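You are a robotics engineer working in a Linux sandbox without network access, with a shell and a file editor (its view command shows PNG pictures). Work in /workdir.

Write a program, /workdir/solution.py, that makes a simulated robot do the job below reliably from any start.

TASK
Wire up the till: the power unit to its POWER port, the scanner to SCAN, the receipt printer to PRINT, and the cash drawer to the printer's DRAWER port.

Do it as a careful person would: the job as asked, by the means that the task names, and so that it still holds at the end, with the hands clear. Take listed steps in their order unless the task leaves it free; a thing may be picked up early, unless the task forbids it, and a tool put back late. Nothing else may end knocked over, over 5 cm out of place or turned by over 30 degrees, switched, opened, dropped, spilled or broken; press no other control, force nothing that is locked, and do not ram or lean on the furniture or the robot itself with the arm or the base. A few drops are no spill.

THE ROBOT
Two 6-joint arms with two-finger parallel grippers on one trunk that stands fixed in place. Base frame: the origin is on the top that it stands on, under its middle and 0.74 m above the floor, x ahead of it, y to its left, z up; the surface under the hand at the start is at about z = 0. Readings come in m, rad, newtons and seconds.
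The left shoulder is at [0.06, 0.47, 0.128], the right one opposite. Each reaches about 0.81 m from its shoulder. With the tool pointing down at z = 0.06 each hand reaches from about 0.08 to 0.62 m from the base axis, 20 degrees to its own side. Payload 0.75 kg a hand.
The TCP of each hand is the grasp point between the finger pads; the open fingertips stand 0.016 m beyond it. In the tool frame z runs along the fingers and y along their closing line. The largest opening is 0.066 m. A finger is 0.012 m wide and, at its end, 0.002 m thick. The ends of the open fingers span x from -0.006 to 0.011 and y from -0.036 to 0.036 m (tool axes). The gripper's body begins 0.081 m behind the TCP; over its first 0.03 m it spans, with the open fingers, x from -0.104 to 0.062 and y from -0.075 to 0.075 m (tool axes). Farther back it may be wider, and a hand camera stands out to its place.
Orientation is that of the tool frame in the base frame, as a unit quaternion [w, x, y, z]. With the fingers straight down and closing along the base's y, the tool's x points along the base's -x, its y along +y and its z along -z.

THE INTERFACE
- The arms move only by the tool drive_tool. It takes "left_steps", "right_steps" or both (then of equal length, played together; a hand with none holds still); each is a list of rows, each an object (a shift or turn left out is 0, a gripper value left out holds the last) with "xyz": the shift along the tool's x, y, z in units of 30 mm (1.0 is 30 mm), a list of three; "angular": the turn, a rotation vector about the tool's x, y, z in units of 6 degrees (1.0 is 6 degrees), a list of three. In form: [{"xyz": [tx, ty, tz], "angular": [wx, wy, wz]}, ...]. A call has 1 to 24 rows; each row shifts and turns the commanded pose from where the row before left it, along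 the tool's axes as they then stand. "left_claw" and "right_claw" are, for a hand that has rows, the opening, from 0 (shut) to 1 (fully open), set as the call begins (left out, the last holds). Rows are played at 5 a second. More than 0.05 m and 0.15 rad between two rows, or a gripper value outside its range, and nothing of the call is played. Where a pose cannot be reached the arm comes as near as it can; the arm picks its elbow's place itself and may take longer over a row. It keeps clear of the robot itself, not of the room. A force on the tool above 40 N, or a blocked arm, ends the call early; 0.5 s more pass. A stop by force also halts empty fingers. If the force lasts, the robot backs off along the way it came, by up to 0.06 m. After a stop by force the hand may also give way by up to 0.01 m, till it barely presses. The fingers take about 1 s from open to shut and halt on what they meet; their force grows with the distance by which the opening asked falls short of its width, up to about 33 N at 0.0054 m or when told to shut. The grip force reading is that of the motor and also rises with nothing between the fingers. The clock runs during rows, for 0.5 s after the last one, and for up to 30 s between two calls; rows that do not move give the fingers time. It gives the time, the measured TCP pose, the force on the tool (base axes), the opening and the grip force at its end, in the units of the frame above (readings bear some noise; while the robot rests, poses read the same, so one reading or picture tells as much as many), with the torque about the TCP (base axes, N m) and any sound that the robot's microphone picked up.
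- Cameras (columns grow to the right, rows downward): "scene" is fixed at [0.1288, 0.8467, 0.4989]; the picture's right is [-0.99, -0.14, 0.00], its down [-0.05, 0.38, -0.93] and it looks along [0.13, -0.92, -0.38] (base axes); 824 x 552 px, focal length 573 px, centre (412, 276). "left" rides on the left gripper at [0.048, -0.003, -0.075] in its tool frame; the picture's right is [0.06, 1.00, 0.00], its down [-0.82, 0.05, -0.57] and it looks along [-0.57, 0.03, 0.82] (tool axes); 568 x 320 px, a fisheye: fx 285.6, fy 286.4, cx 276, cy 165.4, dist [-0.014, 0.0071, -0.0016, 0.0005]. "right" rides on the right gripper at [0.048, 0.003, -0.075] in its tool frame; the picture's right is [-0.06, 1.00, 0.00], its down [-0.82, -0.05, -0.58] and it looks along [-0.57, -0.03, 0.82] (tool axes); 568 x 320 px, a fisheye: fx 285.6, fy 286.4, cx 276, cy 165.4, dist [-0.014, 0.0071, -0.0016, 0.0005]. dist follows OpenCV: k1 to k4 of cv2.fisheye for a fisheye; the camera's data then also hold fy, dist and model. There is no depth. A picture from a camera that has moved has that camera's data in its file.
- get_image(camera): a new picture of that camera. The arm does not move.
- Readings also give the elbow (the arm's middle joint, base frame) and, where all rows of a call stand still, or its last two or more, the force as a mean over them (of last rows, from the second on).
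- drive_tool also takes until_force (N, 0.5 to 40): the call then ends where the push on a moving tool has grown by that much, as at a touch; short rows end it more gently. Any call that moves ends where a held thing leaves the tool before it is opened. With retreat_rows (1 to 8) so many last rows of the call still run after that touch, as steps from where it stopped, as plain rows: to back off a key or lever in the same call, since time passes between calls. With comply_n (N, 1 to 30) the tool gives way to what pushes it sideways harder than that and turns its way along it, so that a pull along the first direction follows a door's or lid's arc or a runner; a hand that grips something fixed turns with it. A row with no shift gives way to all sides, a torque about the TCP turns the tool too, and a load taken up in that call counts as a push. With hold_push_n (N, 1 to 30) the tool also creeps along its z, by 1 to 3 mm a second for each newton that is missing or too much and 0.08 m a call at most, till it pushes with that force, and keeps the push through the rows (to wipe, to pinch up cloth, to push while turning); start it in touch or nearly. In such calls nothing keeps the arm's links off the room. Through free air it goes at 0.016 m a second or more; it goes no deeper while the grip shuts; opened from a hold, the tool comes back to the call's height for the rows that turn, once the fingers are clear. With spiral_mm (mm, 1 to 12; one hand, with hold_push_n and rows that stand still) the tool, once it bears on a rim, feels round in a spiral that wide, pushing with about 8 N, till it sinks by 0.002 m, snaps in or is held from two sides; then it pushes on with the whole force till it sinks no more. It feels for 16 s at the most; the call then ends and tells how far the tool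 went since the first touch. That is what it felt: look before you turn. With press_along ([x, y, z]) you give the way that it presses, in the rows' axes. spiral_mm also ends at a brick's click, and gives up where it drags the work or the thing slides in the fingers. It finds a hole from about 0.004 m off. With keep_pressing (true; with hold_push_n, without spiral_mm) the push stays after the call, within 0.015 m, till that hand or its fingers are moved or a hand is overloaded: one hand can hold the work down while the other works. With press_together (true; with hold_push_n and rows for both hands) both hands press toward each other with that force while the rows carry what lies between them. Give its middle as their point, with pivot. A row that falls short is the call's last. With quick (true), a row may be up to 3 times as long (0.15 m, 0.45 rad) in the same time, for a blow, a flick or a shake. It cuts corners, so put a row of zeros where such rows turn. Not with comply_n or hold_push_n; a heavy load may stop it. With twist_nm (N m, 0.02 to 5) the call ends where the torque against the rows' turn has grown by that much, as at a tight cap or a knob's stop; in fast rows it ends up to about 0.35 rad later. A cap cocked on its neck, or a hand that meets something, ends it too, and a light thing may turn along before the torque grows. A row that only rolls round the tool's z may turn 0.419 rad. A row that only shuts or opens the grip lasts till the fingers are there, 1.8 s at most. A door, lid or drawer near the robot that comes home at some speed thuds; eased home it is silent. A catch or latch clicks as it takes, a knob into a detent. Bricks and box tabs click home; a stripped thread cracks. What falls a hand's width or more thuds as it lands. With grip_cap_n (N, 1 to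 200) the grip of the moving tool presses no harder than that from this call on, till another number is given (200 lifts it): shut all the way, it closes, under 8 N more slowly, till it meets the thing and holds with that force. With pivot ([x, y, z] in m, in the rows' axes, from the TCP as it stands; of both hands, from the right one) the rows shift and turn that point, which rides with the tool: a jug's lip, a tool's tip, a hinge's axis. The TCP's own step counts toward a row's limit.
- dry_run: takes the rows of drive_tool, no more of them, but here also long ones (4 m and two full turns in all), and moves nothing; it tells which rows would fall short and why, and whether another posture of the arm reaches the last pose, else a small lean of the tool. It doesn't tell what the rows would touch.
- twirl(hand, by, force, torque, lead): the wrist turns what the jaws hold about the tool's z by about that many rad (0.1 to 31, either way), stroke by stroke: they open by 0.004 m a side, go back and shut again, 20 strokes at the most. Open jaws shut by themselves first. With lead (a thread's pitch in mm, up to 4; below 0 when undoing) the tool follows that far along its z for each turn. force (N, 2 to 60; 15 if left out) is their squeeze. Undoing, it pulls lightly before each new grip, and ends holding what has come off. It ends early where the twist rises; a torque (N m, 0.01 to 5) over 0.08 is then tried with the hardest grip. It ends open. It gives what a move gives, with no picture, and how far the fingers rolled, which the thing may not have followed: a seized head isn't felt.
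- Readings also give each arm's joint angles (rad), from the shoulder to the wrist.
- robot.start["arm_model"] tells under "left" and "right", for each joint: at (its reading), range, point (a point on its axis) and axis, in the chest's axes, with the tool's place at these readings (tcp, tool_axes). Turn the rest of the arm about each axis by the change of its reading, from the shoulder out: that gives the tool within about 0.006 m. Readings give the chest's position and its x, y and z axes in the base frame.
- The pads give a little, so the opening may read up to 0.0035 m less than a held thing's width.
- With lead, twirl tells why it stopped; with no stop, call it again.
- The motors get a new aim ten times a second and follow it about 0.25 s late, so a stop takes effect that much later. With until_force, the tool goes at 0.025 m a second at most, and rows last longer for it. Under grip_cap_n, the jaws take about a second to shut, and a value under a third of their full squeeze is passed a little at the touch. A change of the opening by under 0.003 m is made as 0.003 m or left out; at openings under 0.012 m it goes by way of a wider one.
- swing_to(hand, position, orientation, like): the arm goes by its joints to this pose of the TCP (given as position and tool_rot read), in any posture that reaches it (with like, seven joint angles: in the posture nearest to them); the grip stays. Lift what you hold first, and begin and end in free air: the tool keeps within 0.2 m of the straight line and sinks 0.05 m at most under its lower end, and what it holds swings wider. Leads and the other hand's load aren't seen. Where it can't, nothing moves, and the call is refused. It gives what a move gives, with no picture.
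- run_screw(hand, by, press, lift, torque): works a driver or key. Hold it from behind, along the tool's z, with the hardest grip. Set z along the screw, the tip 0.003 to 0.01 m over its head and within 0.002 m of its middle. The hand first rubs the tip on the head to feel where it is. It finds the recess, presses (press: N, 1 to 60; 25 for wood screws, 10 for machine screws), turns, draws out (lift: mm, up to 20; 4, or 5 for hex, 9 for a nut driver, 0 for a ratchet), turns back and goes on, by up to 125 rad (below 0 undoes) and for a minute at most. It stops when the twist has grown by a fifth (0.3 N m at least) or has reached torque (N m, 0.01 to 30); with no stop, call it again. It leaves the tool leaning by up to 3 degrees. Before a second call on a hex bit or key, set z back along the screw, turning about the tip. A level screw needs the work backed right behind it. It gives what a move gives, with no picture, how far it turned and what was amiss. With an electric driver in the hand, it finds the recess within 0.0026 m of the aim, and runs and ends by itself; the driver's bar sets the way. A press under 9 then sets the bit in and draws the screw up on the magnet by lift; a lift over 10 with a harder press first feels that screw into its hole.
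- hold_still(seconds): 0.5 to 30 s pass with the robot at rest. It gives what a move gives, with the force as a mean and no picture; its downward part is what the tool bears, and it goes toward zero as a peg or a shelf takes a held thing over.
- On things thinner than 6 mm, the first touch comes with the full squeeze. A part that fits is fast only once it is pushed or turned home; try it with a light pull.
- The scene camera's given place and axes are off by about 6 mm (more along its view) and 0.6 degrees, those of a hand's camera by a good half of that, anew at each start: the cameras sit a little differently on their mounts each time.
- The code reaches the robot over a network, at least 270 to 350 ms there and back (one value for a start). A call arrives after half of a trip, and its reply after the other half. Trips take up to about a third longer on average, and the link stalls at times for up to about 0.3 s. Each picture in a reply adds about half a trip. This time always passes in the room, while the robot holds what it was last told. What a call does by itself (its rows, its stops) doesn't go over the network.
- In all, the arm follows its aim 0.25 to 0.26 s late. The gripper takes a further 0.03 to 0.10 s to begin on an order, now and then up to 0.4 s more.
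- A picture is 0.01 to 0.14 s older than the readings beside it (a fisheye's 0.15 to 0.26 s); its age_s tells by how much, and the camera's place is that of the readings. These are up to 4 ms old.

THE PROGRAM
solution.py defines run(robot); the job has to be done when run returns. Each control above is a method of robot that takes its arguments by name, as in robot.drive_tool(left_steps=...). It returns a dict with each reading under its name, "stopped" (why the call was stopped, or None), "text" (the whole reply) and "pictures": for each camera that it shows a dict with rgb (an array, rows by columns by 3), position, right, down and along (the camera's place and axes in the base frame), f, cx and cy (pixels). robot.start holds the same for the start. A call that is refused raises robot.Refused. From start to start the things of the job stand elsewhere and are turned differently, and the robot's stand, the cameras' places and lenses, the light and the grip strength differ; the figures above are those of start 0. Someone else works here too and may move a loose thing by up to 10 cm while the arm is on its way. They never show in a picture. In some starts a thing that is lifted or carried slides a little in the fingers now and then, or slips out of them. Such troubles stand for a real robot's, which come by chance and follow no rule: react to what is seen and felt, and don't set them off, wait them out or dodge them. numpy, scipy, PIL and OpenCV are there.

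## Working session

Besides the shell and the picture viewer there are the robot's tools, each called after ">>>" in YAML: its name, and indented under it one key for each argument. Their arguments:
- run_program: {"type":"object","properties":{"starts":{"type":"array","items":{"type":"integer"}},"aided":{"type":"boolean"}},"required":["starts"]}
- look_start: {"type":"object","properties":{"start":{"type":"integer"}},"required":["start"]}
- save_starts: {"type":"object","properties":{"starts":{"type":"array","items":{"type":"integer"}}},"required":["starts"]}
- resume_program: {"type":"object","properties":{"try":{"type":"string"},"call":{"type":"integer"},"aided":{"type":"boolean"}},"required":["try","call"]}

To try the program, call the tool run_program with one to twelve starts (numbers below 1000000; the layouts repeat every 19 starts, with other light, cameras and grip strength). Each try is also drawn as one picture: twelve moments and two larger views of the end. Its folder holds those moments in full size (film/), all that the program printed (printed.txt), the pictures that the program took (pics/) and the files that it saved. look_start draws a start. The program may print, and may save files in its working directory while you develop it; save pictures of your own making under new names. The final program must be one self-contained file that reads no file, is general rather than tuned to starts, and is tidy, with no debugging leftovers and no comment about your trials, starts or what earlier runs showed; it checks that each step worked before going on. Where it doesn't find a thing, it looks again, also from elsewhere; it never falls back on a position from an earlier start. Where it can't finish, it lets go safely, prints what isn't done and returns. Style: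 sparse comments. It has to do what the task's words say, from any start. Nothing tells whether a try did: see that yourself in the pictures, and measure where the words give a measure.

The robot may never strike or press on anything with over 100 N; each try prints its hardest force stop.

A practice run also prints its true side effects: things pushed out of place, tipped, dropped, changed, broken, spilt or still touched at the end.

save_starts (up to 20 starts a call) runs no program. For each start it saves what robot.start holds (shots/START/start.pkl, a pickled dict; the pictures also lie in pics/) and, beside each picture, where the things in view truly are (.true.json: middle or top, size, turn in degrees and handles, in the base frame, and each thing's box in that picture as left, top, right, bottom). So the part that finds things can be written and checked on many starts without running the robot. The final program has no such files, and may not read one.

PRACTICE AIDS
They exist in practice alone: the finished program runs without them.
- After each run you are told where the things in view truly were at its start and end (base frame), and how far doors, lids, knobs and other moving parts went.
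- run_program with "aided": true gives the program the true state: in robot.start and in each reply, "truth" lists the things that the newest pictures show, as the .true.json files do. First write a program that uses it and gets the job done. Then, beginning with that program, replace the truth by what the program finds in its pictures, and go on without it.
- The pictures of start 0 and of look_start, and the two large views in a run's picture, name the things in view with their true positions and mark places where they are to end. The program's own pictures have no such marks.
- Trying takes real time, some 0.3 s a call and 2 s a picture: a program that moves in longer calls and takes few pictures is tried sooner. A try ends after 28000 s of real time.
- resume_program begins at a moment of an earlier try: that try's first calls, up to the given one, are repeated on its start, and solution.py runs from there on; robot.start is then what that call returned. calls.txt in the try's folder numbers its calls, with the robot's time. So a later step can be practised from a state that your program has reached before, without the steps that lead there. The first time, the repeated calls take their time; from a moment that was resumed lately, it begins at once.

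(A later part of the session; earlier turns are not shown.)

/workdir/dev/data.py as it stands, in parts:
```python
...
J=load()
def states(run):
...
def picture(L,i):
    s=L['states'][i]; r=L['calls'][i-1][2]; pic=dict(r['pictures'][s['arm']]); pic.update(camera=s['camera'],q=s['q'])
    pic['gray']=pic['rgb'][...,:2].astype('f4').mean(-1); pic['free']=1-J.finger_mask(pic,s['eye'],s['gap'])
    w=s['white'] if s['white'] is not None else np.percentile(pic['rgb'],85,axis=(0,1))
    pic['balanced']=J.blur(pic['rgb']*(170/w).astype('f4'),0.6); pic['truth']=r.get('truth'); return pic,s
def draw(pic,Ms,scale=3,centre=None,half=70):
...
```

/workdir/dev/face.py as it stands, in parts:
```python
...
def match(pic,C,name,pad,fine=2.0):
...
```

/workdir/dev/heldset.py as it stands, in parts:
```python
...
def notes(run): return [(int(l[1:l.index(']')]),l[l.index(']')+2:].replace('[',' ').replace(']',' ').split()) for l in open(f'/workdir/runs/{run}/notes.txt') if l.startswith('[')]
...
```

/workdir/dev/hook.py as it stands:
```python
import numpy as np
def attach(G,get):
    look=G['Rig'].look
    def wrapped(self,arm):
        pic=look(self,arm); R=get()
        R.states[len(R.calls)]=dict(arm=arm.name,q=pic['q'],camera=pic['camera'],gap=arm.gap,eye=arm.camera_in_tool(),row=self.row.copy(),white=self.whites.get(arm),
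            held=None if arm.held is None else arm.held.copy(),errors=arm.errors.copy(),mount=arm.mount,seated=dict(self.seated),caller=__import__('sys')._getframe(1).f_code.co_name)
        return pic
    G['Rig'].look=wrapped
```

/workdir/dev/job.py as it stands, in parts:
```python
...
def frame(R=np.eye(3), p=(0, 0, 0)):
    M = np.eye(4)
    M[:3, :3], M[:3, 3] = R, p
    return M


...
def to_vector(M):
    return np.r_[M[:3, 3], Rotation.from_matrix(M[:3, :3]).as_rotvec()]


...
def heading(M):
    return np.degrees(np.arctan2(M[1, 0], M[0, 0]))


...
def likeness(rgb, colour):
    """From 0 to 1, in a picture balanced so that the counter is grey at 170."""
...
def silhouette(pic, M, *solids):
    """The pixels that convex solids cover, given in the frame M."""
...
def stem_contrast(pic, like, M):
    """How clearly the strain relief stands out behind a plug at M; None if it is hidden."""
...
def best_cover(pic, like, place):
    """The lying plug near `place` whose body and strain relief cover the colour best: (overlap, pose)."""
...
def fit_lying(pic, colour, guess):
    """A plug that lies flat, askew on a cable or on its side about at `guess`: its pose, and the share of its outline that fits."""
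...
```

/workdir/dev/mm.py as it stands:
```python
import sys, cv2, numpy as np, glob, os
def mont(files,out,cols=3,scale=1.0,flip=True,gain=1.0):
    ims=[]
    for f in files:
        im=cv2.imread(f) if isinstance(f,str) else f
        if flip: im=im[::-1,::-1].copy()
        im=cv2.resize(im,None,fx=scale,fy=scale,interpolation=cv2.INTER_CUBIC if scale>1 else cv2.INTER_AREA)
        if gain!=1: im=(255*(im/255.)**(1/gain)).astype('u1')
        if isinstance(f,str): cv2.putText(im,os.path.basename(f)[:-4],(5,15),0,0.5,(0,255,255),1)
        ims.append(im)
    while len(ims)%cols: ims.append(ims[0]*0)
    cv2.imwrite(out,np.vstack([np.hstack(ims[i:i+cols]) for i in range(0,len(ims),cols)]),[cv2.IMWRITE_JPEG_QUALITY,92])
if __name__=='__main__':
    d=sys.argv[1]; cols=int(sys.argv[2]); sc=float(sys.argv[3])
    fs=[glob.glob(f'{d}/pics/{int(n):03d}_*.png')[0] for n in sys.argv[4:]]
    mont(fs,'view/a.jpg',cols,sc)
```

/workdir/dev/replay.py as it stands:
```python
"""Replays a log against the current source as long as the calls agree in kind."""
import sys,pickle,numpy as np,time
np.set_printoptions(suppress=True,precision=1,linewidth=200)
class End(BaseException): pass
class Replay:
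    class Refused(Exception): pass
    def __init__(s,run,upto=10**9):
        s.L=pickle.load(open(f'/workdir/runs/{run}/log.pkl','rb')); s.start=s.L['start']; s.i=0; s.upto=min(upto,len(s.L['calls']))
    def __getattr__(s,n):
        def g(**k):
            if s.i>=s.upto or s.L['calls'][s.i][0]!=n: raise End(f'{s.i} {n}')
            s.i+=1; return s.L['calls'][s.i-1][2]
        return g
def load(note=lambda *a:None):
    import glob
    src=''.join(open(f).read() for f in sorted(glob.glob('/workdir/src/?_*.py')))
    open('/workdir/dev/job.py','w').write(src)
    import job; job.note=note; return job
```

```bash
cd /workdir; cat src/d_arm.py; cat dev/final.py; cat dev/data.py
```

```text
# ---------------------------------------------------------------- the arms
UPPER_ARM, FOREARM, HAND = np.array([0.05955, 0, 0.3]), 0.3, 0.1997
JOINT_LOW = np.array([-3.0, -1.75, 0.5, -2.95, 0.2, -2.98])
JOINT_HIGH = np.array([3.0, 1.18, 3.03, 2.95, 2.13, 2.98])
STIFFNESS = np.array([65, 250, 200, 70, 100, 50.0])
ERROR_SPREAD = np.array([15, 10, 10, 50, 20, 60, 3.5, 3.5, 3.5, 4, 4, 4]) / 1000
OPEN = 0.066

# Outline of the hand in tool axes (mm); the fingers' y is counted from their inner face.
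FINGER = np.array([(-4, 2, 16), (8, 2, 16), (-11, 8, 0), (14, 8, 0), (-17, 14, -15), (20, 14, -15),
                   (-24, 20, -28), (26, 20, -28), (0, 22, -30), (-30, 26, -42), (32, 26, -42), (0, 27, -45),
                   (-22, 28, -60), (22, 28, -60)]) / 1000
PALM = np.array([(x, y, z) for y in range(-76, 77, 19) for x, z in ((-30, -100), (30, -100), (-20, -80), (20, -80))]
                + [(x, y, -80) for y in (-76, 76) for x in (-10, 0, 10)]
                + [(x, y, z) for y in (-22, 0, 22) for x, z in ((-112, -122), (-104, -108), (-95, -95), (-62, -110))]
                + [(55, 0, -75), (63, 0, -87)] + [(x, 0, z) for x in (-10, 10) for z in (0, -12, -24)]) / 1000


class Arm:
    """Kinematics of one arm, with what has been learnt of its errors."""

    def __init__(self, name, start):
        self.name = name
        self.side = 1 if name == 'right' else -1
        self.shoulder = np.array([0.06, -0.47 * self.side, 0.128])
        self.errors = np.zeros(12)
        self.read(start)
        self.aim = self.q.copy()
        self.slack = np.zeros(6)
        self.mount = inv(self.forward(self.q)) @ camera_pose(start['pictures'][name])
        self.eye = None
        self.held = None

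    def read(self, reply):
        R = Rotation.from_quat(np.roll(reply[self.name + '_tool_rot'], -1)).as_matrix()
        self.q = self.inverse(frame(R, reply[self.name + '_position']))
        if self.q is None:
            self.q = np.delete(reply[self.name + '_joint angles'], 2)
        self.force = np.array(reply[self.name + '_ft_force'])
        self.gap = reply[self.name + '_finger_gap']

    def links(self, q):
        upper = rot(2, self.side * q[0]) @ rot(1, q[1])
        fore = upper @ rot(1, q[2])
        elbow = self.shoulder + upper @ UPPER_ARM
        wrist = elbow + FOREARM * fore[:, 2]
        R = fore @ rot(2, self.side * q[3]) @ rot(1, q[4]) @ rot(2, self.side * q[5])
        return frame(R, wrist + HAND * R[:, 2]), wrist, elbow, self.shoulder + UPPER_ARM[2] * upper[:, 2]

    def forward(self, q):
        return self.links(q)[0]

    def inverse(self, M):
        w = M[:3, 3] - HAND * M[:3, 2] - self.shoulder
        r, d, upper = np.hypot(w[0], w[1]), norm(w), norm(UPPER_ARM)
        cosine = (upper ** 2 + d ** 2 - FOREARM ** 2) / (2 * upper * d)
        if abs(cosine) > 1:
            return None
        azimuth, a = np.arctan2(w[1], w[0]), np.arctan2(r, w[2]) - np.arccos(cosine)
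        lift = a - np.arctan2(UPPER_ARM[0], UPPER_ARM[2])
        fore = np.arctan2(r - upper * np.sin(a), w[2] - upper * np.cos(a))
        W = (rot(2, azimuth) @ rot(1, fore)).T @ M[:3, :3]
        return np.array([self.side * azimuth, lift, fore - lift, self.side * np.arctan2(W[1, 2], W[0, 2]),
                         np.arccos(np.clip(W[2, 2], -1, 1)), self.side * np.arctan2(W[2, 1], -W[2, 0])])

    def tool(self, q=None):
        """Where the tool truly is, now or at other joint readings."""
        return self.forward((self.q if q is None else q) + self.errors[:6])

    def camera(self, q, errors):
        return self.forward(q + errors[:6]) @ self.mount @ from_vector(errors[6:])

    def camera_in_tool(self):
        return self.mount @ from_vector(self.errors[6:])

    def rates(self, q):
        """The tool's shift and turn in base axes for each joint."""
        back = frame(self.forward(q)[:3, :3].T)
        return jacobian(lambda v: to_vector(self.forward(v) @ back), q)[1]

    def sticking(self):
        """How far each joint's aim can run ahead before the joint follows."""
        return np.array([4, 2 + 20 * norm((self.links(self.q)[1] - self.shoulder)[:2]), 7, 2.5, 2.2, 4]) / 1000

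    def joints_for(self, M):
        """The joint readings that truly put the tool at M, or None."""
        q = self.inverse(M)
        if q is not None:
            q = q - self.errors[:6]
            if np.all(q > JOINT_LOW) and np.all(q < JOINT_HIGH):
                return q
        return None

    def line(self, start, goal, step):
        """Joint readings along a straight move of the tool, or None."""
        a, b = tool_numbers(start), tool_numbers(goal)
        count = int(max(norm(b[:3] - a[:3]) / step, norm(b[3:] - a[3:]) / (220 * step))) + 1
        path = [self.joints_for(tool_pose(*n)) for n in np.linspace(a, b, count + 1)]
        if any(q is None for q in path) or abs(np.diff(path, axis=0)).max() > 0.6:
            return None
        return path[1:]

    def swing(self, a, b):
        """Joint readings evenly between a and b, close enough to be rows."""
        poses = [self.forward(q) for q in np.linspace(a, b, 7)]
        steps = np.array([to_vector(inv(A) @ B) for A, B in zip(poses, poses[1:])])
        count = int(6 * max(norm(steps[:, :3], axis=1).max() / 0.035, norm(steps[:, 3:], axis=1).max() / 0.13)) + 1
        return list(np.linspace(a, b, count + 1)[1:])

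    def rows(self, start, path):
        poses = [self.forward(q) for q in [start] + list(path)]
        steps = [to_vector(inv(A) @ B) for A, B in zip(poses, poses[1:])]
        return [{'xyz': list(v[:3] / 0.03), 'angular': list(v[3:] / np.radians(6))} for v in steps]

    def shape(self, q, gap):
        """Balls that cover the arm: centres and radii. The hand's outline comes first."""
        M, wrist, elbow, top = self.links(q + self.errors[:6])
        finger = FINGER + [0, gap / 2, 0]
        hand = apply(M, np.vstack([finger, finger * [1, -1, 1], PALM]))
        fore = np.vstack([apply(M, [(0, 0, -0.125), (0, 0, -0.165)]), np.linspace(wrist, elbow, 7)])
        across = 0.045 * rot(2, self.side * q[0])[:, 1]
        beam = [top + across, top - across, elbow + across, elbow - across]
        return np.vstack([hand, fore, beam]), np.r_[np.zeros(len(hand)), np.full(len(fore), 0.037), np.full(4, 0.013)]


"""Builds the self-contained program from src, without the notes."""
import ast,glob,sys
src=''.join(open(f).read() for f in sorted(glob.glob('/workdir/src/?_*.py')))
lines=src.split('\n'); drop=set()
for n in ast.walk(ast.parse(src)):
    if isinstance(n,ast.Expr) and isinstance(n.value,ast.Call) and getattr(n.value.func,'id','')=='note':
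        a=n.value.args
        if a and getattr(a[0],'value','')=='TROUBLE':
            lines[n.lineno-1]=' '*n.col_offset+"print(f'Setback: {trouble}')"
        else: drop|=set(range(n.lineno-1,n.end_lineno))
out='\n'.join(l for i,l in enumerate(lines) if i not in drop).rstrip('\n')+'\n'
compile(out,'solution','exec'); assert 'note(' not in out
open(sys.argv[1] if len(sys.argv)>1 else '/workdir/solution.py','w').write(out)
print(len(out.split('\n')),'lines; longest',max(map(len,out.split('\n'))))
import sys,os,pickle,glob; sys.path.insert(0,'/workdir/dev')
from replay import *
import hook,cv2
J=load()
def states(run):
    L=pickle.load(open(f'/workdir/runs/{run}/log.pkl','rb'))
    if 'states' not in L:
        from log import Log
        t=open(f'/workdir/runs/{run}/solution.py').read(); G0={}; exec(t[:t.index('\nimport sys,time')],G0)
        G={'note':lambda *a:None}; exec(G0['SOURCE'],G); R=Log(Replay(run)); hook.attach(G,lambda:R)
        try: G['run'](R)
        except End as e: print('end',e)
        L['states']=R.states; pickle.dump(L,open(f'/workdir/runs/{run}/log.pkl','wb'))
    return L
def picture(L,i):
    s=L['states'][i]; r=L['calls'][i-1][2]; pic=dict(r['pictures'][s['arm']]); pic.update(camera=s['camera'],q=s['q'])
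    pic['gray']=pic['rgb'][...,:2].astype('f4').mean(-1); pic['free']=1-J.finger_mask(pic,s['eye'],s['gap'])
    w=s['white'] if s['white'] is not None else np.percentile(pic['rgb'],85,axis=(0,1))
    pic['balanced']=J.blur(pic['rgb']*(170/w).astype('f4'),0.6); pic['truth']=r.get('truth'); return pic,s
def draw(pic,Ms,scale=3,centre=None,half=70):
    im=np.clip(pic['balanced'][...,::-1],0,255).astype('u1'); im=(255*(im/255)**.6).astype('u1'); im=cv2.resize(im,None,fx=scale,fy=scale,interpolation=cv2.INTER_CUBIC)
    for M,c in Ms:
        _,uv,_=J.plug_outline(pic,J.inv(pic['camera'])@M)
        for p in uv: cv2.circle(im,tuple(((p+.5)*scale).astype(int).tolist()),1,c,-1)
    if centre is not None:
        u=(J.project(pic,J.apply(J.inv(pic['camera']),centre))+.5)*scale
        im=cv2.getRectSubPix(im,(2*half*scale,2*half*scale),tuple(map(float,u)))
    return im[::-1,::-1].copy()
class Fake:
    class Refused(Exception): pass
    def __init__(s,st): s.start=st
    def dry_run(s,**k): return {'text':''}
def job_at(run,call):
    L=states(run); job=J.Job(Fake(L['start']))
    r=next(c[2] for c in L['calls'][:call][::-1] if c[0]=='drive_tool')
    for a in job.arms: a.read(r); a.aim=a.q.copy()
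    for i,s in L['states'].items():
        if i>call: break
        a=getattr(job,s['arm']); a.errors=s['errors']; a.held=s['held']; job.row=s['row']; job.seated=s['seated']
        if s['held'] is not None: job.pictures=[]
        elif s['caller']=='scan': job.pictures.append(picture(L,i)[0])
    job.pictures=job.pictures[-4:]
    for pic in job.pictures: pic['plugs']={c:J.find_plugs(pic,c,job.row[0,3]-.003) for c in J.TIP}
    return job,L
```

```bash
cd /workdir/dev; cat nt.sh; cat mv.py; sh nt.sh 031_start136 330 420 'face\|tip\|held\|descent\|press' 260 | head -60
```

```text
# nt.sh RUN from to [exclude pattern]
awk -v a=$2 -v b=$3 '{n=substr($1,2)+0; if(n>=a&&n<=b)print}' /workdir/runs/$1/notes.txt | grep -v "learn\|calib\|${4:-face\|held}" | sed 's/  */ /g' | cut -c1-${5:-170}
"""mv.py cols scale run:call ..."""
import sys,glob,pickle,cv2,numpy as np; sys.path.insert(0,'/workdir/dev')
from mm import mont
ims=[]; last=None
for a in sys.argv[3:]:
    r,cs=a.split(':'); r=r if '_' in r else r.replace('.','_start')
    L=pickle.load(open(f'/workdir/runs/{r}/log.pkl','rb'))
    for i in map(int,cs.split(',')):
        while L['calls'][i-1][0]!='get_image': i-=1
        for nm,p in L['calls'][i-1][2]['pictures'].items():
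            im=p['rgb'][::-1,::-1,::-1].copy(); cv2.putText(im,f'{r} {i} {nm[0]}',(5,20),0,.7,(0,255,255),2); ims.append(im)
mont(ims,'/workdir/view/a.jpg',int(sys.argv[1]),float(sys.argv[2]),flip=False)
[330] detour inf 0
[330] pinch 5.415 0.12 [111.3 290.9 2. ] 66.5 [46.5 10. 0. ]
[334] pull [ 77.7 297.3 7.5] 54.41
[339] gap 0.0025
[340] pulling 0.0025 [-0.1 -2.7 -2.6]
[341] pulling 0.0025 [ 1.1 1. -2.9]
[342] pulling 0.0025 [ 1.3 3.3 -1.4]
[343] pulling 0.0025 [2. 3.8 0.9]
[349] options [(2.1, 'l', [0.08, 0.294], 46, 'SCANNER'), (18.0, 'r', [0.08, 0.294], 46, 'SCANNER')]
[357] grasp blue SCANNER left [ 82.9 295.5 4.9] 46.41 0.1106 [46.4 32. 0. ]
[361] hover [ 2.3 0.3 1.1 1.8 -25.9 -9.3] 1
[365] gap 0.0157
[367] hold 29 0 0.0157 0.001805
[387] port SCANNER
[387] home False [-0.1 -0.2 -0.5 0.5 12.4 11.2] 68 1
[393] options [(8.1, 'l', [0.099, 0.12], 75, 'PRINT'), (8.6, 'r', [0.099, 0.12], 75, 'PRINT'), (20.8, 'l', [0.013, -0.323], -99, 'PRINTER'), (11.5, 'r', [0.013, -0.323], -99, 'PRINTER')]
[398] TROUBLE the plug is not where it was seen
[403] options [(8.1, 'l', [0.099, 0.121], 75, 'PRINT'), (8.7, 'r', [0.099, 0.121], 75, 'PRINT'), (20.8, 'l', [0.013, -0.323], -99, 'PRINTER'), (11.6, 'r', [0.013, -0.323], -99, 'PRINTER')]
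[408] TROUBLE the plug is not where it was seen
[413] options [(8.1, 'l', [0.099, 0.12], 75, 'PRINT'), (8.7, 'r', [0.099, 0.12], 75, 'PRINT'), (20.8, 'l', [0.013, -0.324], -99, 'PRINTER'), (11.8, 'r', [0.013, -0.324], -99, 'PRINTER')]
[418] TROUBLE the plug is not where it was seen
```

```bash
cd /workdir/dev; cat > t1.py <<'E'
from data import *
np.set_printoptions(precision=3,suppress=True)
L=states('031_start136')
for i in (393,396,398,408):
    while i not in L['states']: i-=1
    pic,s=picture(L,i)
    like=J.likeness(pic['balanced'],'black').astype('f4')
    o,g=J.best_cover(pic,like,np.array([0.099,0.12,J.LYING]))
    M,sh=J.fit_lying(pic,'black',g)
    print(i,o,M[:3,3],J.heading(M),sh,J.stem_contrast(pic,like,M),J.stem_contrast(pic,like,M@J.frame(J.rot(2,np.pi))))
    im=draw(pic,[(M,(0,255,0))],4,M[:3,3],70); cv2.imwrite(f'/tmp/t{i}.png',im)
import glob
ims=[cv2.imread(f) for f in sorted(glob.glob('/tmp/t39?.png'))]
cv2.imwrite('/workdir/view/a.jpg',np.hstack(ims))
E
python3 t1.py
```

```text
393 0.44275091243030906 [0.099 0.12  0.008] 74.61191323087198 0.7857142857142857 0.3397536 0.093121424
396 0.5281469858400669 [0.1   0.119 0.008] 73.73463875145404 0.9117647058823529 0.29775137 0.101760104
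398 0.4585024173858149 [0.1   0.12  0.007] 74.018756457043 0.9855072463768116 0.2218984 0.06532025
408 0.4695843889442885 [0.1   0.12  0.007] 73.90547118855842 0.9710144927536232 0.22027096 0.09288226
```

View /workdir/view/a.jpg

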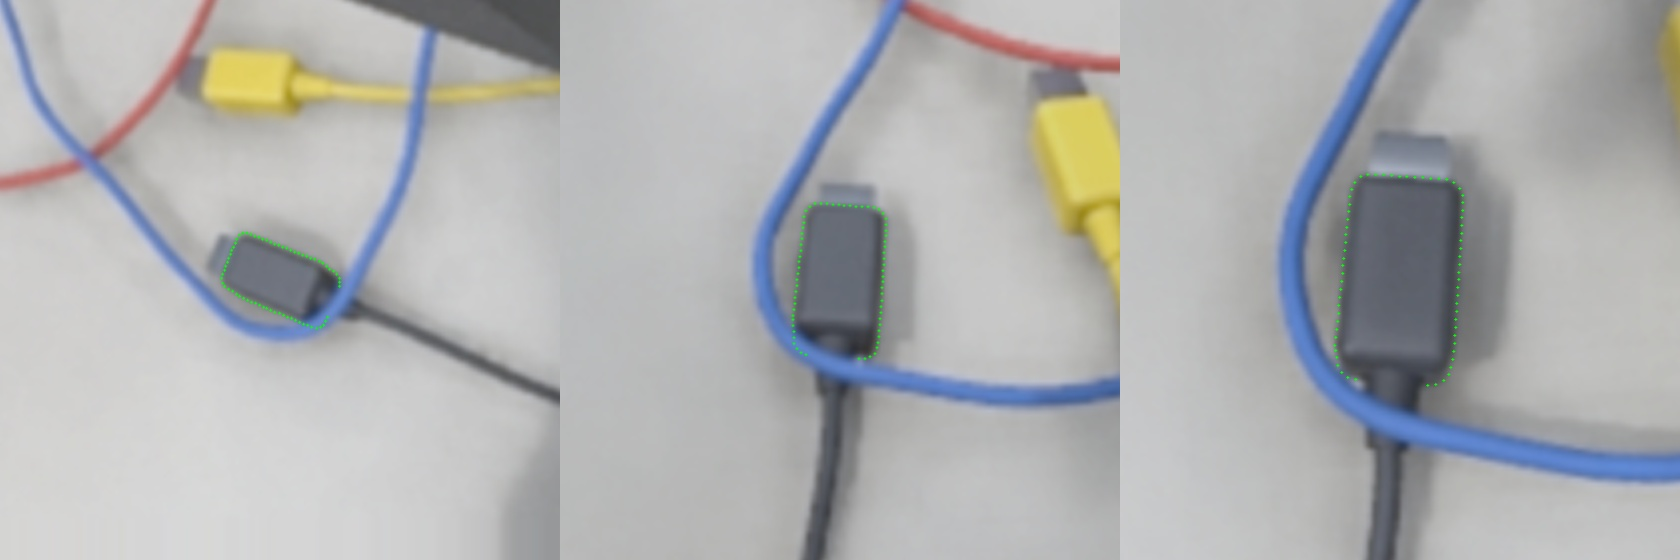

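```bash
cd /workdir/dev; for r in 96 97; do echo "== $r"; sh nt.sh 031_start$r 60 600 'face\|tip\|held\|descent\|press\|pulling\|port \|home' 200; done
```

```text
== 96
[72] options [(3.7, 'l', [0.288, 0.005], -77, 'POWER'), (12.0, 'r', [0.288, 0.005], -77, 'POWER')]
[76] grasp red POWER left [287.6 4.7 5.9] -77.08 0.1175 [-77.1 32. 0. ]
[79] hover [ 0.7 0.4 0.5 3.3 -12.4 2.3] 0.9531
[83] gap 0.0158
[85] hold 36 0 0.0158 0.001518
[109] options [(5.9, 'l', [0.25, 0.369], 65, 'SCANNER'), (19.1, 'r', [0.25, 0.369], 65, 'SCANNER'), (7.6, 'l', [0.136, -0.066], -105, 'SCAN'), (10.3, 'r', [0.136, -0.066], -105, 'SCAN')]
[115] grasp blue SCANNER left [250. 370.9 4.7] 64.4 3.757 [64.4 32. 0. ]
[118] hover [ 0.4 -0.4 1.8 10.1 -60.9 6.8] 0.9385
[122] gap 0.0158
[124] hold 31 0 0.0158 0.0008774
[148] options [(5.4, 'l', [0.136, -0.063], -104, 'SCAN'), (7.9, 'r', [0.136, -0.063], -104, 'SCAN')]
[152] grasp blue SCAN left [135.3 -64.3 5.6] -104.9 0 [-104.9 32. 0. ]
[155] hover [ 0.9 0.3 1.3 5.7 -44.7 5. ] 1
[159] gap 0.0158
[161] hold 35 0 0.0158 0.001932
[187] options [(11.2, 'l', [0.201, 0.103], 169, 'PRINT'), (10.3, 'r', [0.201, 0.103], 169, 'PRINT'), (20.0, 'l', [0.223, -0.299], -93, 'PRINTER'), (6.9, 'r', [0.223, -0.299], -93, 'PRINTER')]
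[191] grasp black PRINTER right [ 223.6 -298.5 6.4] -92.96 0.007997 [-93. 32. 0.]
[194] hover [ 2.4 0. -0.7 9.6 -42.3 12.1] 0.9538
[198] gap 0.0158
[200] hold 28 0.01345 0.0158 0.0006793
[227] options [(9.9, 'l', [0.201, 0.102], 167, 'PRINT'), (8.6, 'r', [0.201, 0.102], 167, 'PRINT')]
[231] grasp black PRINT right [201.5 101. 9.9] 166.8 2.873 [166.8 32. -8. ]
[234] hover [ 1.5 -0.8 -0.8 -2.5 12.9 -15.3] 0.7846
[238] gap 0.0164
[240] hold 34 0 0.0161 0.000295
[263] options [(16.9, 'l', [0.329, -0.024], 82, 'DRAWER'), (9.5, 'r', [0.329, -0.024], 82, 'DRAWER'), (22.9, 'l', [0.294, -0.473], -89, 'LOCK'), (7.0, 'r', [0.294, -0.473], -89, 'LOCK')]
[267] grasp yellow LOCK right [ 296.2 -474.2 3.3] -94.39 1.695 [-94.4 32. 8. ]
[270] hover [ 2. -0.3 2. -3.2 -35.6 -13. ] 1
[274] gap 0.0158
[276] hold 28 0 0.0158 0.001858
[302] options [(16.7, 'l', [0.342, 0.01], 58, 'DRAWER'), (14.1, 'r', [0.342, 0.01], 58, 'DRAWER')]
[306] grasp yellow DRAWER right [344.3 11.2 6.5] 48.11 inf None
[306] detour inf 0
[306] pinch 1.6 0.08 [295.8 -52. 2. ] 58.11 [58.1 10. 0. ]
[308] pull [301.7 -44.3 7.5] 52.48
[312] gap 0.0028
[320] options [(12.1, 'l', [0.314, -0.004], 30, 'DRAWER'), (4.2, 'r', [0.314, -0.004], 30, 'DRAWER')]
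[324] grasp yellow DRAWER right [313.1 -7.1 11.1] 30.83 1.274 [30.8 32. 0. ]
[327] hover [ 1. -0.9 0.4 9.6 -2.5 -55.8] 0.45
[331] gap 0.0205
[333] hold -7 0.001779 0.0205 0
[333] TROUBLE the fingers do not hold the plug alone and squarely
[338] options [(15.9, 'l', [0.311, -0.009], 22, 'DRAWER'), (8.7, 'r', [0.311, -0.009], 22, 'DRAWER')]
[342] grasp yellow DRAWER right [311.4 -10.8 10.5] 23.37 5.973 [47.4 32. 0. ]
[342] detour 5.875 0
[345] hover [ 3.3 0.4 -0.1 64.3 -129.2 10.5] 0.3803
[349] gap 0.0139
[351] hold 12 0 0.0139 0.001824
[402] TROUBLE the plug did not find the hole
[414] options [(14.5, 'l', [0.325, -0.168], -20, 'DRAWER'), (3.3, 'r', [0.325, -0.168], -20, 'DRAWER')]
[418] grasp yellow DRAWER right [ 325.2 -168.3 11.4] -19.58 0.01741 [-19.6 32. 0. ]
[421] hover [ 0.2 -0.1 -0.2 5.2 -196.1 -129.9] 0.2582
[421] TROUBLE the plug has moved
[423] options [(17.0, 'l', [0.325, -0.168], -21, 'DRAWER'), (8.0, 'r', [0.325, -0.168], -21, 'DRAWER')]
[427] grasp yellow DRAWER right [ 325.1 -168.5 11.3] -19.46 4.814 [-7.5 32. 0. ]
[430] hover [ 0.6 0.9 0.8 95.6 -165.3 -182.4] 0.2647
[430] TROUBLE the plug has moved
[432] options [(17.0, 'l', [0.325, -0.168], -21, 'DRAWER'), (11.3, 'r', [0.325, -0.168], -21, 'DRAWER')]
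[436] grasp yellow DRAWER right [ 325.6 -169.2 11.2] -19.67 8.182 [-31.7 32. 0. ]
[436] detour 7.494 0
[439] hover [ -0.3 -0.8 -1. -30.5 -296.2 -80. ] 0.4038
[443] gap 0.0195
[445] hold -14 0 0.0195 0
[445] TROUBLE the fingers do not hold the plug alone and squarely
[450] options [(17.0, 'l', [0.325, -0.171], -24, 'DRAWER'), (13.8, 'r', [0.325, -0.171], -24, 'DRAWER')]
[454] grasp yellow DRAWER right [ 325.1 -171.8 10.6] -22.74 11.82 [-22.7 16. 0. ]
[454] detour 10.96 0
[454] pinch 1.337 0.05 [ 282.2 -148.4 2. ] -52.74 [-52.7 10. 0. ]
[456] pull [ 281.2 -147.9 7.5] -28.6
[460] gap 0
[468] options [(16.2, 'l', [0.297, -0.151], -24, 'DRAWER'), (6.7, 'r', [0.297, -0.151], -24, 'DRAWER')]
[472] grasp yellow DRAWER right [ 297.4 -151.7 11.5] -21.97 3.486 [-22. 32. 0.]
[475] hover [ 1.6 0.1 -0.6 56.4 -179.8 -147.4] 0.2582
[475] TROUBLE the plug has moved
[477] options [(16.9, 'l', [0.297, -0.151], -23, 'DRAWER'), (11.4, 'r', [0.297, -0.151], -23, 'DRAWER')]
[481] grasp yellow DRAWER right [ 297.2 -151.9 11.5] -22.01 8.248 [-10. 32. 0.]
[481] detour 7.451 0
[484] hover [ 1.8 0.9 0.5 133.1 -189.4 -205. ] 0.2647
[484] TROUBLE the plug has moved
[486] options [(16.9, 'l', [0.297, -0.151], -23, 'DRAWER'), (13.8, 'r', [0.297, -0.151], -23, 'DRAWER')]
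[490] grasp yellow DRAWER right [ 297.4 -152.2 11.5] -21.91 11.72 [-33.9 32. 0. ]
[490] detour 11.05 0
[490] pinch 1.588 0.04 [ 260.3 -137.3 2. ] -21.91 [-21.9 10. 0. ]
[492] pull [ 251. -133.5 7.5] -21.91
[496] gap 0
[506] options [(11.6, 'l', [0.235, -0.137], -61, 'DRAWER'), (3.4, 'r', [0.235, -0.137], -61, 'DRAWER')]
[510] grasp yellow DRAWER right [ 236.2 -137.8 4.7] -61.64 0.2182 [-61.6 32. 0. ]
[513] hover [ 1.4 -0.1 2. 5. -10. 10.9] 0.9219
[517] gap 0.0158
[519] hold 26 0 0.0158 0.0009688
== 97
[71] options [(4.4, 'l', [0.324, -0.001], -83, 'POWER'), (12.3, 'r', [0.324, -0.001], -83, 'POWER')]
[75] grasp red POWER left [325.9 -1.1 7. ] -82.69 0.7376 [-82.7 24. 0. ]
[78] hover [ 0.3 -0.1 0.2 -4.5 -8.4 -0.3] 1
[83] gap 0.0159
[85] hold 37 0 0.0159 0.0013
[108] options [(2.9, 'l', [0.218, 0.329], 93, 'SCANNER'), (18.8, 'r', [0.218, 0.329], 93, 'SCANNER'), (9.2, 'l', [0.223, -0.122], -91, 'SCAN'), (10.0, 'r', [0.223, -0.122], -91, 'SCAN')]
[112] grasp blue SCANNER left [217.7 327.3 6.1] 90.59 2.21 [90.6 32. -0. ]
[115] hover [ 0.9 -0.1 1.3 -5.6 4.7 8.7] 0.9844
[119] gap 0.0163
[121] hold 32 0 0.0159 0.001497
[145] options [(6.8, 'l', [0.222, -0.108], -85, 'SCAN'), (7.6, 'r', [0.222, -0.108], -85, 'SCAN')]
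[149] grasp blue SCAN left [ 224.4 -107.9 8. ] -85.61 4.363 [-85.6 32. 0. ]
[152] hover [ 0.1 0.2 0. -2.5 -7.1 -0.3] 0.9841
[156] gap 0.0159
[158] hold 33 0 0.0159 0.001206
[183] options [(12.2, 'l', [0.24, 0.088], 110, 'PRINT'), (11.4, 'r', [0.24, 0.088], 110, 'PRINT'), (22.1, 'l', [0.336, -0.349], -77, 'PRINTER'), (10.7, 'r', [0.336, -0.349], -77, 'PRINTER')]
[187] grasp black PRINTER right [ 334.8 -347.9 6.8] -79.93 2.471 [-79.9 24. 8. ]
[190] hover [ 3.9 -0.4 -0.3 -5.7 -12.9 2.9] 1
[194] gap 0.0166
[196] hold 33 0.2054 0.0163 0.0007077
[196] TROUBLE the fingers do not hold the plug alone and squarely
[204] options [(14.8, 'l', [0.24, 0.088], 109, 'PRINT'), (13.7, 'r', [0.24, 0.088], 109, 'PRINT'), (22.1, 'l', [0.337, -0.351], -80, 'PRINTER'), (14.8, 'r', [0.337, -0.351], -80, 'PRINTER')]
[208] grasp black PRINT right [242.3 82.8 6.3] 108.6 0.6006 [108.6 32. 0. ]
[211] hover [ 7.8 -0.8 0.7 7. 23.7 -2.8] 0.9167
[211] TROUBLE the plug has moved
[217] options [(17.4, 'l', [0.239, 0.088], 108, 'PRINT'), (16.9, 'r', [0.239, 0.088], 108, 'PRINT'), (22.1, 'l', [0.337, -0.351], -80, 'PRINTER'), (14.9, 'r', [0.337, -0.351], -80, 'PRINTER')]
[221] grasp black PRINTER right [ 335.6 -349. 7.4] -81.83 7.356 [-81.8 32. 16. ]
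[221] detour 6.688 0
[224] hover [ 5.3 0.3 -0.7 17.1 -31.5 7.4] 0.9531
[228] gap 0.0174
[230] hold 11 0.03798 0.0166 0.002539
[230] TROUBLE the fingers do not hold the plug alone and squarely
[238] options [(17.5, 'l', [0.24, 0.088], 108, 'PRINT'), (17.1, 'r', [0.24, 0.088], 108, 'PRINT'), (22.1, 'l', [0.34, -0.351], -78, 'PRINTER'), (18.2, 'r', [0.34, -0.351], -78, 'PRINTER')]
[242] grasp black PRINT right [242.7 81.6 7. ] 109.9 5.302 [121.9 32. 0. ]
[242] detour 4.667 0
[245] hover [ 6.3 -0.3 2.2 110.1 99.1 7.7] 0.55
[249] gap 0.0159
[251] hold 26 0.001532 0.0159 0.001588
[272] options [(16.9, 'l', [0.342, -0.366], -72, 'PRINTER'), (5.5, 'r', [0.342, -0.366], -72, 'PRINTER')]
[276] grasp black PRINTER right [ 341.1 -364.1 6.9] -73.27 2.484 [-73.3 32. 16. ]
[279] hover [ 5.8 -0.2 -0.8 26.3 -1.3 2.2] 0.9219
[283] gap 0.0181
[285] hold 33 0.08643 0.0159 0.003312
[285] TROUBLE the fingers do not hold the plug alone and squarely
[291] options [(16.9, 'l', [0.343, -0.366], -71, 'PRINTER'), (9.1, 'r', [0.343, -0.366], -71, 'PRINTER')]
[295] grasp black PRINTER right [ 342.6 -363.8 6.7] -71.84 6.132 [-59.8 32. 8. ]
[295] detour 6.428 0
[298] hover [ 5.4 -0.1 -0.6 2.3 8.6 -9.1] 0.7077
[302] gap 0.0159
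[304] hold 35 0.09839 0.0159 0.00147
[304] TROUBLE the fingers do not hold the plug alone and squarely
[310] options [(16.9, 'l', [0.343, -0.364], -66, 'PRINTER'), (11.9, 'r', [0.343, -0.364], -66, 'PRINTER')]
[314] grasp black PRINTER right [ 341.9 -362.5 6.3] -66.8 8.844 [-42.8 32. 0. ]
[314] detour 8.613 0
[314] pinch 1.861 0.09 [ 303.3 -281.3 2. ] -61.8 [-61.8 10. 0. ]
[316] pull [ 311.9 -299.2 7.5] -64.58
[321] gap 0.003
[329] options [(16.7, 'l', [0.312, -0.302], -60, 'PRINTER'), (6.9, 'r', [0.312, -0.302], -60, 'PRINTER')]
[333] grasp black PRINTER right [ 311.8 -301.9 5.8] -57.78 3.278 [-57.8 32. 0. ]
[336] hover [ 4.6 -0.7 0.2 5.5 -37.5 6.2] 0.9688
[340] gap 0.0159
[342] hold 32 0.125 0.0159 0.0009872
[342] TROUBLE the fingers do not hold the plug alone and squarely
[347] options [(16.7, 'l', [0.313, -0.304], -53, 'PRINTER'), (11.3, 'r', [0.313, -0.304], -53, 'PRINTER')]
[351] grasp black PRINTER right [ 312.8 -303. 5.5] -51.81 7.612 [-39.8 32. 0. ]
[351] detour 7.129 0
[354] hover [ 4.9 -0.6 0.5 31.9 -32. 10.4] 0.9385
[359] gap 0.0159
[361] hold 29 0.1489 0.0159 0.0008289
[361] TROUBLE the fingers do not hold the plug alone and squarely
[366] options [(16.7, 'l', [0.313, -0.307], -43, 'PRINTER'), (12.0, 'r', [0.313, -0.307], -43, 'PRINTER')]
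[370] grasp black PRINTER right [ 316.8 -309.6 6.8] -42.14 8.347 [-30.1 32. 0. ]
[370] detour 7.383 0
[373] hover [ -2.1 -1. -1. 24.6 -24.4 21.5] 0.8615
[377] gap 0.0159
[379] hold 22 0.1131 0.0159 0.00152
[379] TROUBLE the fingers do not hold the plug alone and squarely
[384] options [(16.8, 'l', [0.311, -0.31], -38, 'PRINTER'), (14.1, 'r', [0.311, -0.31], -38, 'PRINTER')]
[388] grasp black PRINTER right [ 311.4 -308.2 6.4] -37.8 11.92 [-37.8 32. 0. ]
[388] detour 11.16 0
[388] pinch 1.531 0.05 [ 271.4 -278.3 2. ] -32.8 [-32.8 10. 0. ]
[390] pull [ 271.4 -278.3 7.5] -36.8
[395] gap 0.0022
[403] options [(16.7, 'l', [0.271, -0.282], -38, 'PRINTER'), (7.1, 'r', [0.271, -0.282], -38, 'PRINTER')]
[407] grasp black PRINTER right [ 271.7 -281.5 5.7] -37.21 3.582 [-37.2 32. 0. ]
[410] hover [ 5. -1.5 -0. -12.2 5.7 -5.1] 1
[414] gap 0.0159
[416] hold 31 0.04192 0.0159 0.001188
[439] options [(16.9, 'l', [0.273, 0.146], 80, 'DRAWER'), (9.7, 'r', [0.273, 0.146], 80, 'DRAWER'), (18.3, 'l', [0.215, -0.299], -96, 'LOCK'), (1.9, 'r', [0.215, -0.299], -96, 'LOCK')]
[443] grasp yellow LOCK right [ 215.6 -300.3 3.7] -95.33 0.01255 [-95.3 32. 0. ]
[446] hover [ 1.5 0.5 3.7 -3.1 -6.4 -7.8] 1
[450] gap 0.0159
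[452] hold 30 0 0.0159 0.00049
[474] options [(11.0, 'l', [0.265, 0.076], 86, 'DRAWER'), (3.6, 'r', [0.265, 0.076], 86, 'DRAWER')]
[478] grasp yellow DRAWER right [268.4 89.8 5.8] 89.01 5.776 [89. 32. 0.]
[478] detour 5.776 0
[481] hover [-1.2 -1.1 1.8 -2.8 -7.9 -6.9] 0.629
[485] gap 0.0159
[487] hold 28 0 0.0159 0.000948
```

```bash
cd /workdir/dev; cat hv.py; python3 hv.py 031_start97:196 031_start97:230 031_start97:285 031_start97:304 031_start97:342 031_start97:361 031_start97:379 031_start97:416
```

```text
"""hv.py run:call ... : the held plug with the estimate after that look."""
from data import *
from mm import mont
ims=[]
for a in sys.argv[1:]:
    run,i=a.split(':'); i=int(i); run=run if '_' in run else '017_start'+run; L=states(run); pic,s=picture(L,i)
    P=s['camera']@J.inv(s['eye'])@s['held']
    im=draw(pic,[(P,(0,255,0))],2,J.apply(P,(0.003,0,0.004)),70); cv2.putText(im,a,(2,14),0,.5,(0,255,255),1); ims.append(im)
mont(ims,'../view/a.jpg',6,1,flip=False)
```

View /workdir/view/a.jpg

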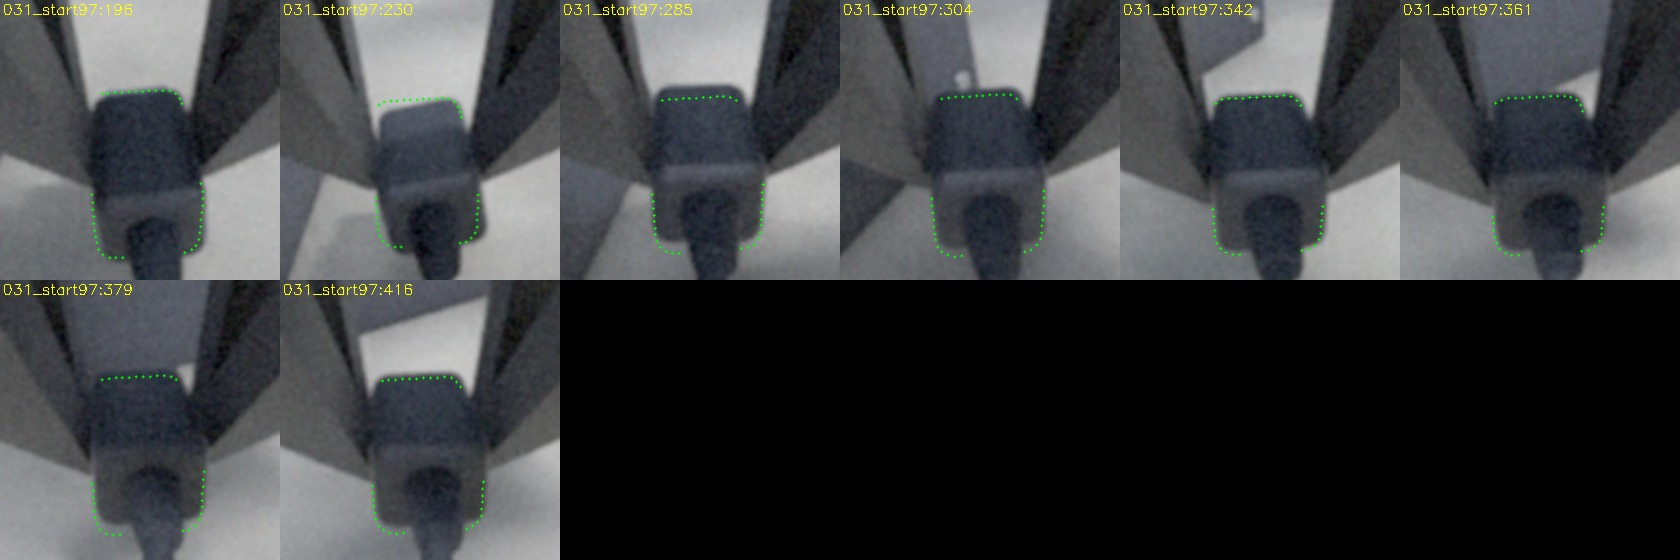

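```bash
cd /workdir/dev; cat heldset.py; cat > t2.py <<'E'
from data import *
import re
np.set_printoptions(precision=2,suppress=True,linewidth=200)
for run in sorted(glob.glob('/workdir/runs/03[1]_*')+glob.glob('/workdir/runs/029_*')):
    run=os.path.basename(run); L=states(run); col=None; out=[]
    for l in open(f'/workdir/runs/{run}/notes.txt'):
        m=re.match(r'\[(\d+)\] (\w+) (.*)',l)
        if not m: continue
        if m[2]=='grasp': col=m[3].split()[0]
        if m[2]=='hold' and col in('black','blue'):
            i=int(m[1]); pic,s=picture(L,i)
            P=s['camera']@J.inv(s['eye'])@s['held']
            k=(J.silhouette(pic,P,0.7*J.BOX)&pic['free'])>0
            px=pic['balanced'][k]; d=px[:,2]-px[:,0]
            out.append(f"{col[:3]} {np.percentile(d,[5,50,95,99]).round().astype(int)} t{np.percentile(px.sum(1),5):.0f}")
    print(run,' | '.join(out[:6]))
E
python3 t2.py
```

```text
from data import *
def runs(pat='0*'): return [r for r in sorted(os.path.basename(p) for p in glob.glob('/workdir/runs/'+pat)) if os.path.exists(f'/workdir/runs/{r}/log.pkl') and not r.startswith('026')]
def notes(run): return [(int(l[1:l.index(']')]),l[l.index(']')+2:].replace('[',' ').replace(']',' ').split()) for l in open(f'/workdir/runs/{run}/notes.txt') if l.startswith('[')]
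def held(run):
    L=states(run); N=notes(run)
    for i,s in L['states'].items():
        if s['held'] is None: continue
        g=[n for k,n in N if k<i and n[0]=='grasp'][-1]
        yield dict(run=run,call=i,pic=picture(L,i)[0],s=s,colour=g[1],port=g[2],first=any(k==i and n[0]=='hold' for k,n in N))
029_start117 blu [43 66 87 92] t90 | blu [57 72 94 98] t117 | blu [49 73 94 97] t93 | bla [ 3 10 16 16] t50 | bla [ 5 12 19 20] t58 | bla [ 3  7 10 12] t37
029_start84 blu [38 67 83 87] t91 | blu [46 52 65 68] t78 | bla [ 0  7 17 18] t30 | bla [ 2  8 12 14] t37
029_start85 blu [21 53 70 74] t42 | blu [40 55 68 70] t76 | blu [57 68 76 79] t95 | bla [ 6 10 12 13] t43 | bla [-19   4  13  14] t19 | bla [ 2  8 12 13] t35
029_start86 blu [44 59 77 81] t102 | blu [42 50 73 92] t79 | bla [ 2  8 10 11] t30 | bla [-1  6 11 12] t30
029_start87 blu [38 53 68 70] t90 | blu [ 40  47 101 104] t80 | bla [ 1  6  9 10] t20 | bla [ 1  9 14 15] t47 | blu [ 52  70 111 115] t117
029_start88 blu [37 58 96 99] t89 | blu [48 56 69 74] t91 | bla [ 3  8 12 14] t37 | bla [ 1  8 12 12] t39
029_start89 blu [36 61 72 74] t80 | blu [39 51 82 88] t70 | bla [-2 11 17 17] t35 | bla [ 1  6  9 10] t22
029_start90 blu [24 74 92 96] t52 | blu [42 48 58 76] t77 | bla [ 0  8 12 13] t40 | bla [ 4  6 10 11] t24
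029_start91 blu [37 63 78 80] t84 | blu [35 44 57 73] t61 | bla [ 2  9 14 15] t29 | bla [ 0  6 14 16] t33
029_start92 blu [39 66 90 92] t90 | blu [ 48  57  77 104] t91 | bla [ 4  9 13 14] t46 | bla [ 0  6 14 15] t43
029_start93 blu [ 41  76  98 102] t104 | blu [39 48 89 97] t79 | bla [ 3  9 12 13] t33 | bla [ 2  8 12 12] t47
029_start99 blu [34 68 81 87] t76 | blu [48 62 82 83] t83 | bla [2 5 7 8] t25 | bla [ 1 10 13 14] t40
031_start100 blu [37 65 76 79] t96 | blu [50 59 68 69] t109 | bla [ 6 10 13 15] t49 | bla [ 1  6 13 13] t47
031_start101 blu [36 66 84 87] t84 | blu [38 44 76 85] t78 | bla [ 0  5 12 13] t35 | bla [ 3  9 13 14] t41
031_start102 blu [40 66 83 90] t96 | blu [50 62 83 91] t103 | bla [ 1  8 16 17] t41 | bla [ 4  9 13 14] t37
031_start104 blu [26 51 74 78] t66 | blu [42 52 76 82] t80 | bla [ 3  8 11 13] t30 | bla [ 3  9 72 81] t29 | bla [ 1 12 54 57] t18 | bla [ 4 10 14 15] t32
031_start106 blu [39 54 77 79] t83 | blu [44 51 96 99] t73 | bla [ 1  7  9 10] t23 | bla [ 0  6 16 17] t30
031_start107 blu [48 65 91 94] t98 | blu [ 40  51  91 101] t63 | bla [ 3  8 11 13] t30 | bla [ 0  7 12 13] t34
031_start110 blu [40 62 76 78] t91 | blu [36 44 57 90] t73 | bla [ 2  9 11 12] t26 | bla [ 1  6 10 11] t20 | bla [2 6 8 9] t26
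031_start136 blu [40 67 80 84] t101 | blu [44 64 79 82] t102 | blu [ 40  49  70 102] t96 | blu [48 65 78 81] t117 | bla [ 3  7 10 10] t30 | bla [ 0 10 59 67] t38
031_start94 blu [ 47  91 109 113] t106 | blu [41 49 82 88] t71 | bla [ 4  8 10 11] t30 | bla [-1  5 12 13] t35
031_start95 blu [37 67 86 92] t74 | blu [45 54 61 64] t77 | bla [ 1 13 18 19] t32 | bla [ 3  9 12 14] t34
031_start96 blu [51 62 85 87] t100 | blu [ 43  50 114 116] t76 | bla [ 2  8 11 12] t25 | bla [ 1 10 13 14] t38
031_start97 blu [38 68 85 88] t91 | blu [43 56 72 87] t87 | bla [ 5  9 12 13] t37 | bla [ 4 11 16 17] t29 | bla [ 1  8 18 20] t28 | bla [ 5 10 14 15] t34
```

```bash
cd /workdir/dev; cat > lz.py <<'E'
"""lz.py run colour call... : lying plugs found in these pictures."""
from data import *
from mm import mont
np.set_printoptions(precision=3,suppress=True)
ims=[]
for a in sys.argv[1:]:
    run,col,xy,cs=a.split(':'); run=run.replace('.','_start'); L=states(run); place=np.r_[np.array(xy.split(','),float)/1000,J.LYING]
    for i in map(int,cs.split(',')):
        while i not in L['states']: i-=1
        pic,s=picture(L,i)
        like=J.likeness(pic['balanced'],col).astype('f4')
        o,g=J.best_cover(pic,like,place)
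        M,sh=J.fit_lying(pic,col,g)
        M=max(M,M@J.frame(J.rot(2,np.pi)),key=lambda P:J.stem_contrast(pic,like,P) or .2)
        M,sh=J.fit_lying(pic,col,M)
        print(i,round(float(o),2),M[:3,3],round(J.heading(M),1),J.to_vector(J.frame(J.rot(2,-np.radians(J.heading(M))))@M)[3:],round(sh,2),J.stem_contrast(pic,like,M))
        im=draw(pic,[(M,(0,255,0))],3,place,70); cv2.putText(im,f'{run} {i}',(2,14),0,.5,(0,255,255),1); ims.append(im)
mont(ims,'../view/a.jpg',4,1,flip=False)
E
python3 lz.py 031.97:black:242,85:208,211 031.97:black:335,-349:187,190 031.96:yellow:313,-7:324,327 031.96:yellow:325,-168:418,421
```

```text
208 0.68 [0.242 0.083 0.006] 108.6 [ 0.002  0.    -0.   ] 0.45 0.5668273
211 0.83 [0.24  0.091 0.007] 108.4 [ 0.001  0.014 -0.   ] 0.85 0.20986488
187 0.59 [ 0.335 -0.348  0.007] -79.9 [ 0.006  0.001 -0.   ] 0.93 0.5388489
190 0.75 [ 0.335 -0.352  0.006] -79.7 [ 0.002 -0.014  0.   ] 1.0 0.48454377
324 0.89 [ 0.313 -0.007  0.011] 30.8 [-0.487  0.165  0.041] 0.71 1.0
327 1.02 [ 0.317 -0.006  0.012] 29.1 [-0.474  0.249  0.06 ] 0.78 0.55615765
418 0.88 [ 0.325 -0.168  0.011] -19.6 [-0.545  0.321  0.091] 0.85 1.0
421 0.91 [ 0.331 -0.171  0.007] -8.1 [-0.003 -0.001 -0.   ] 0.32 -0.17945865
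```

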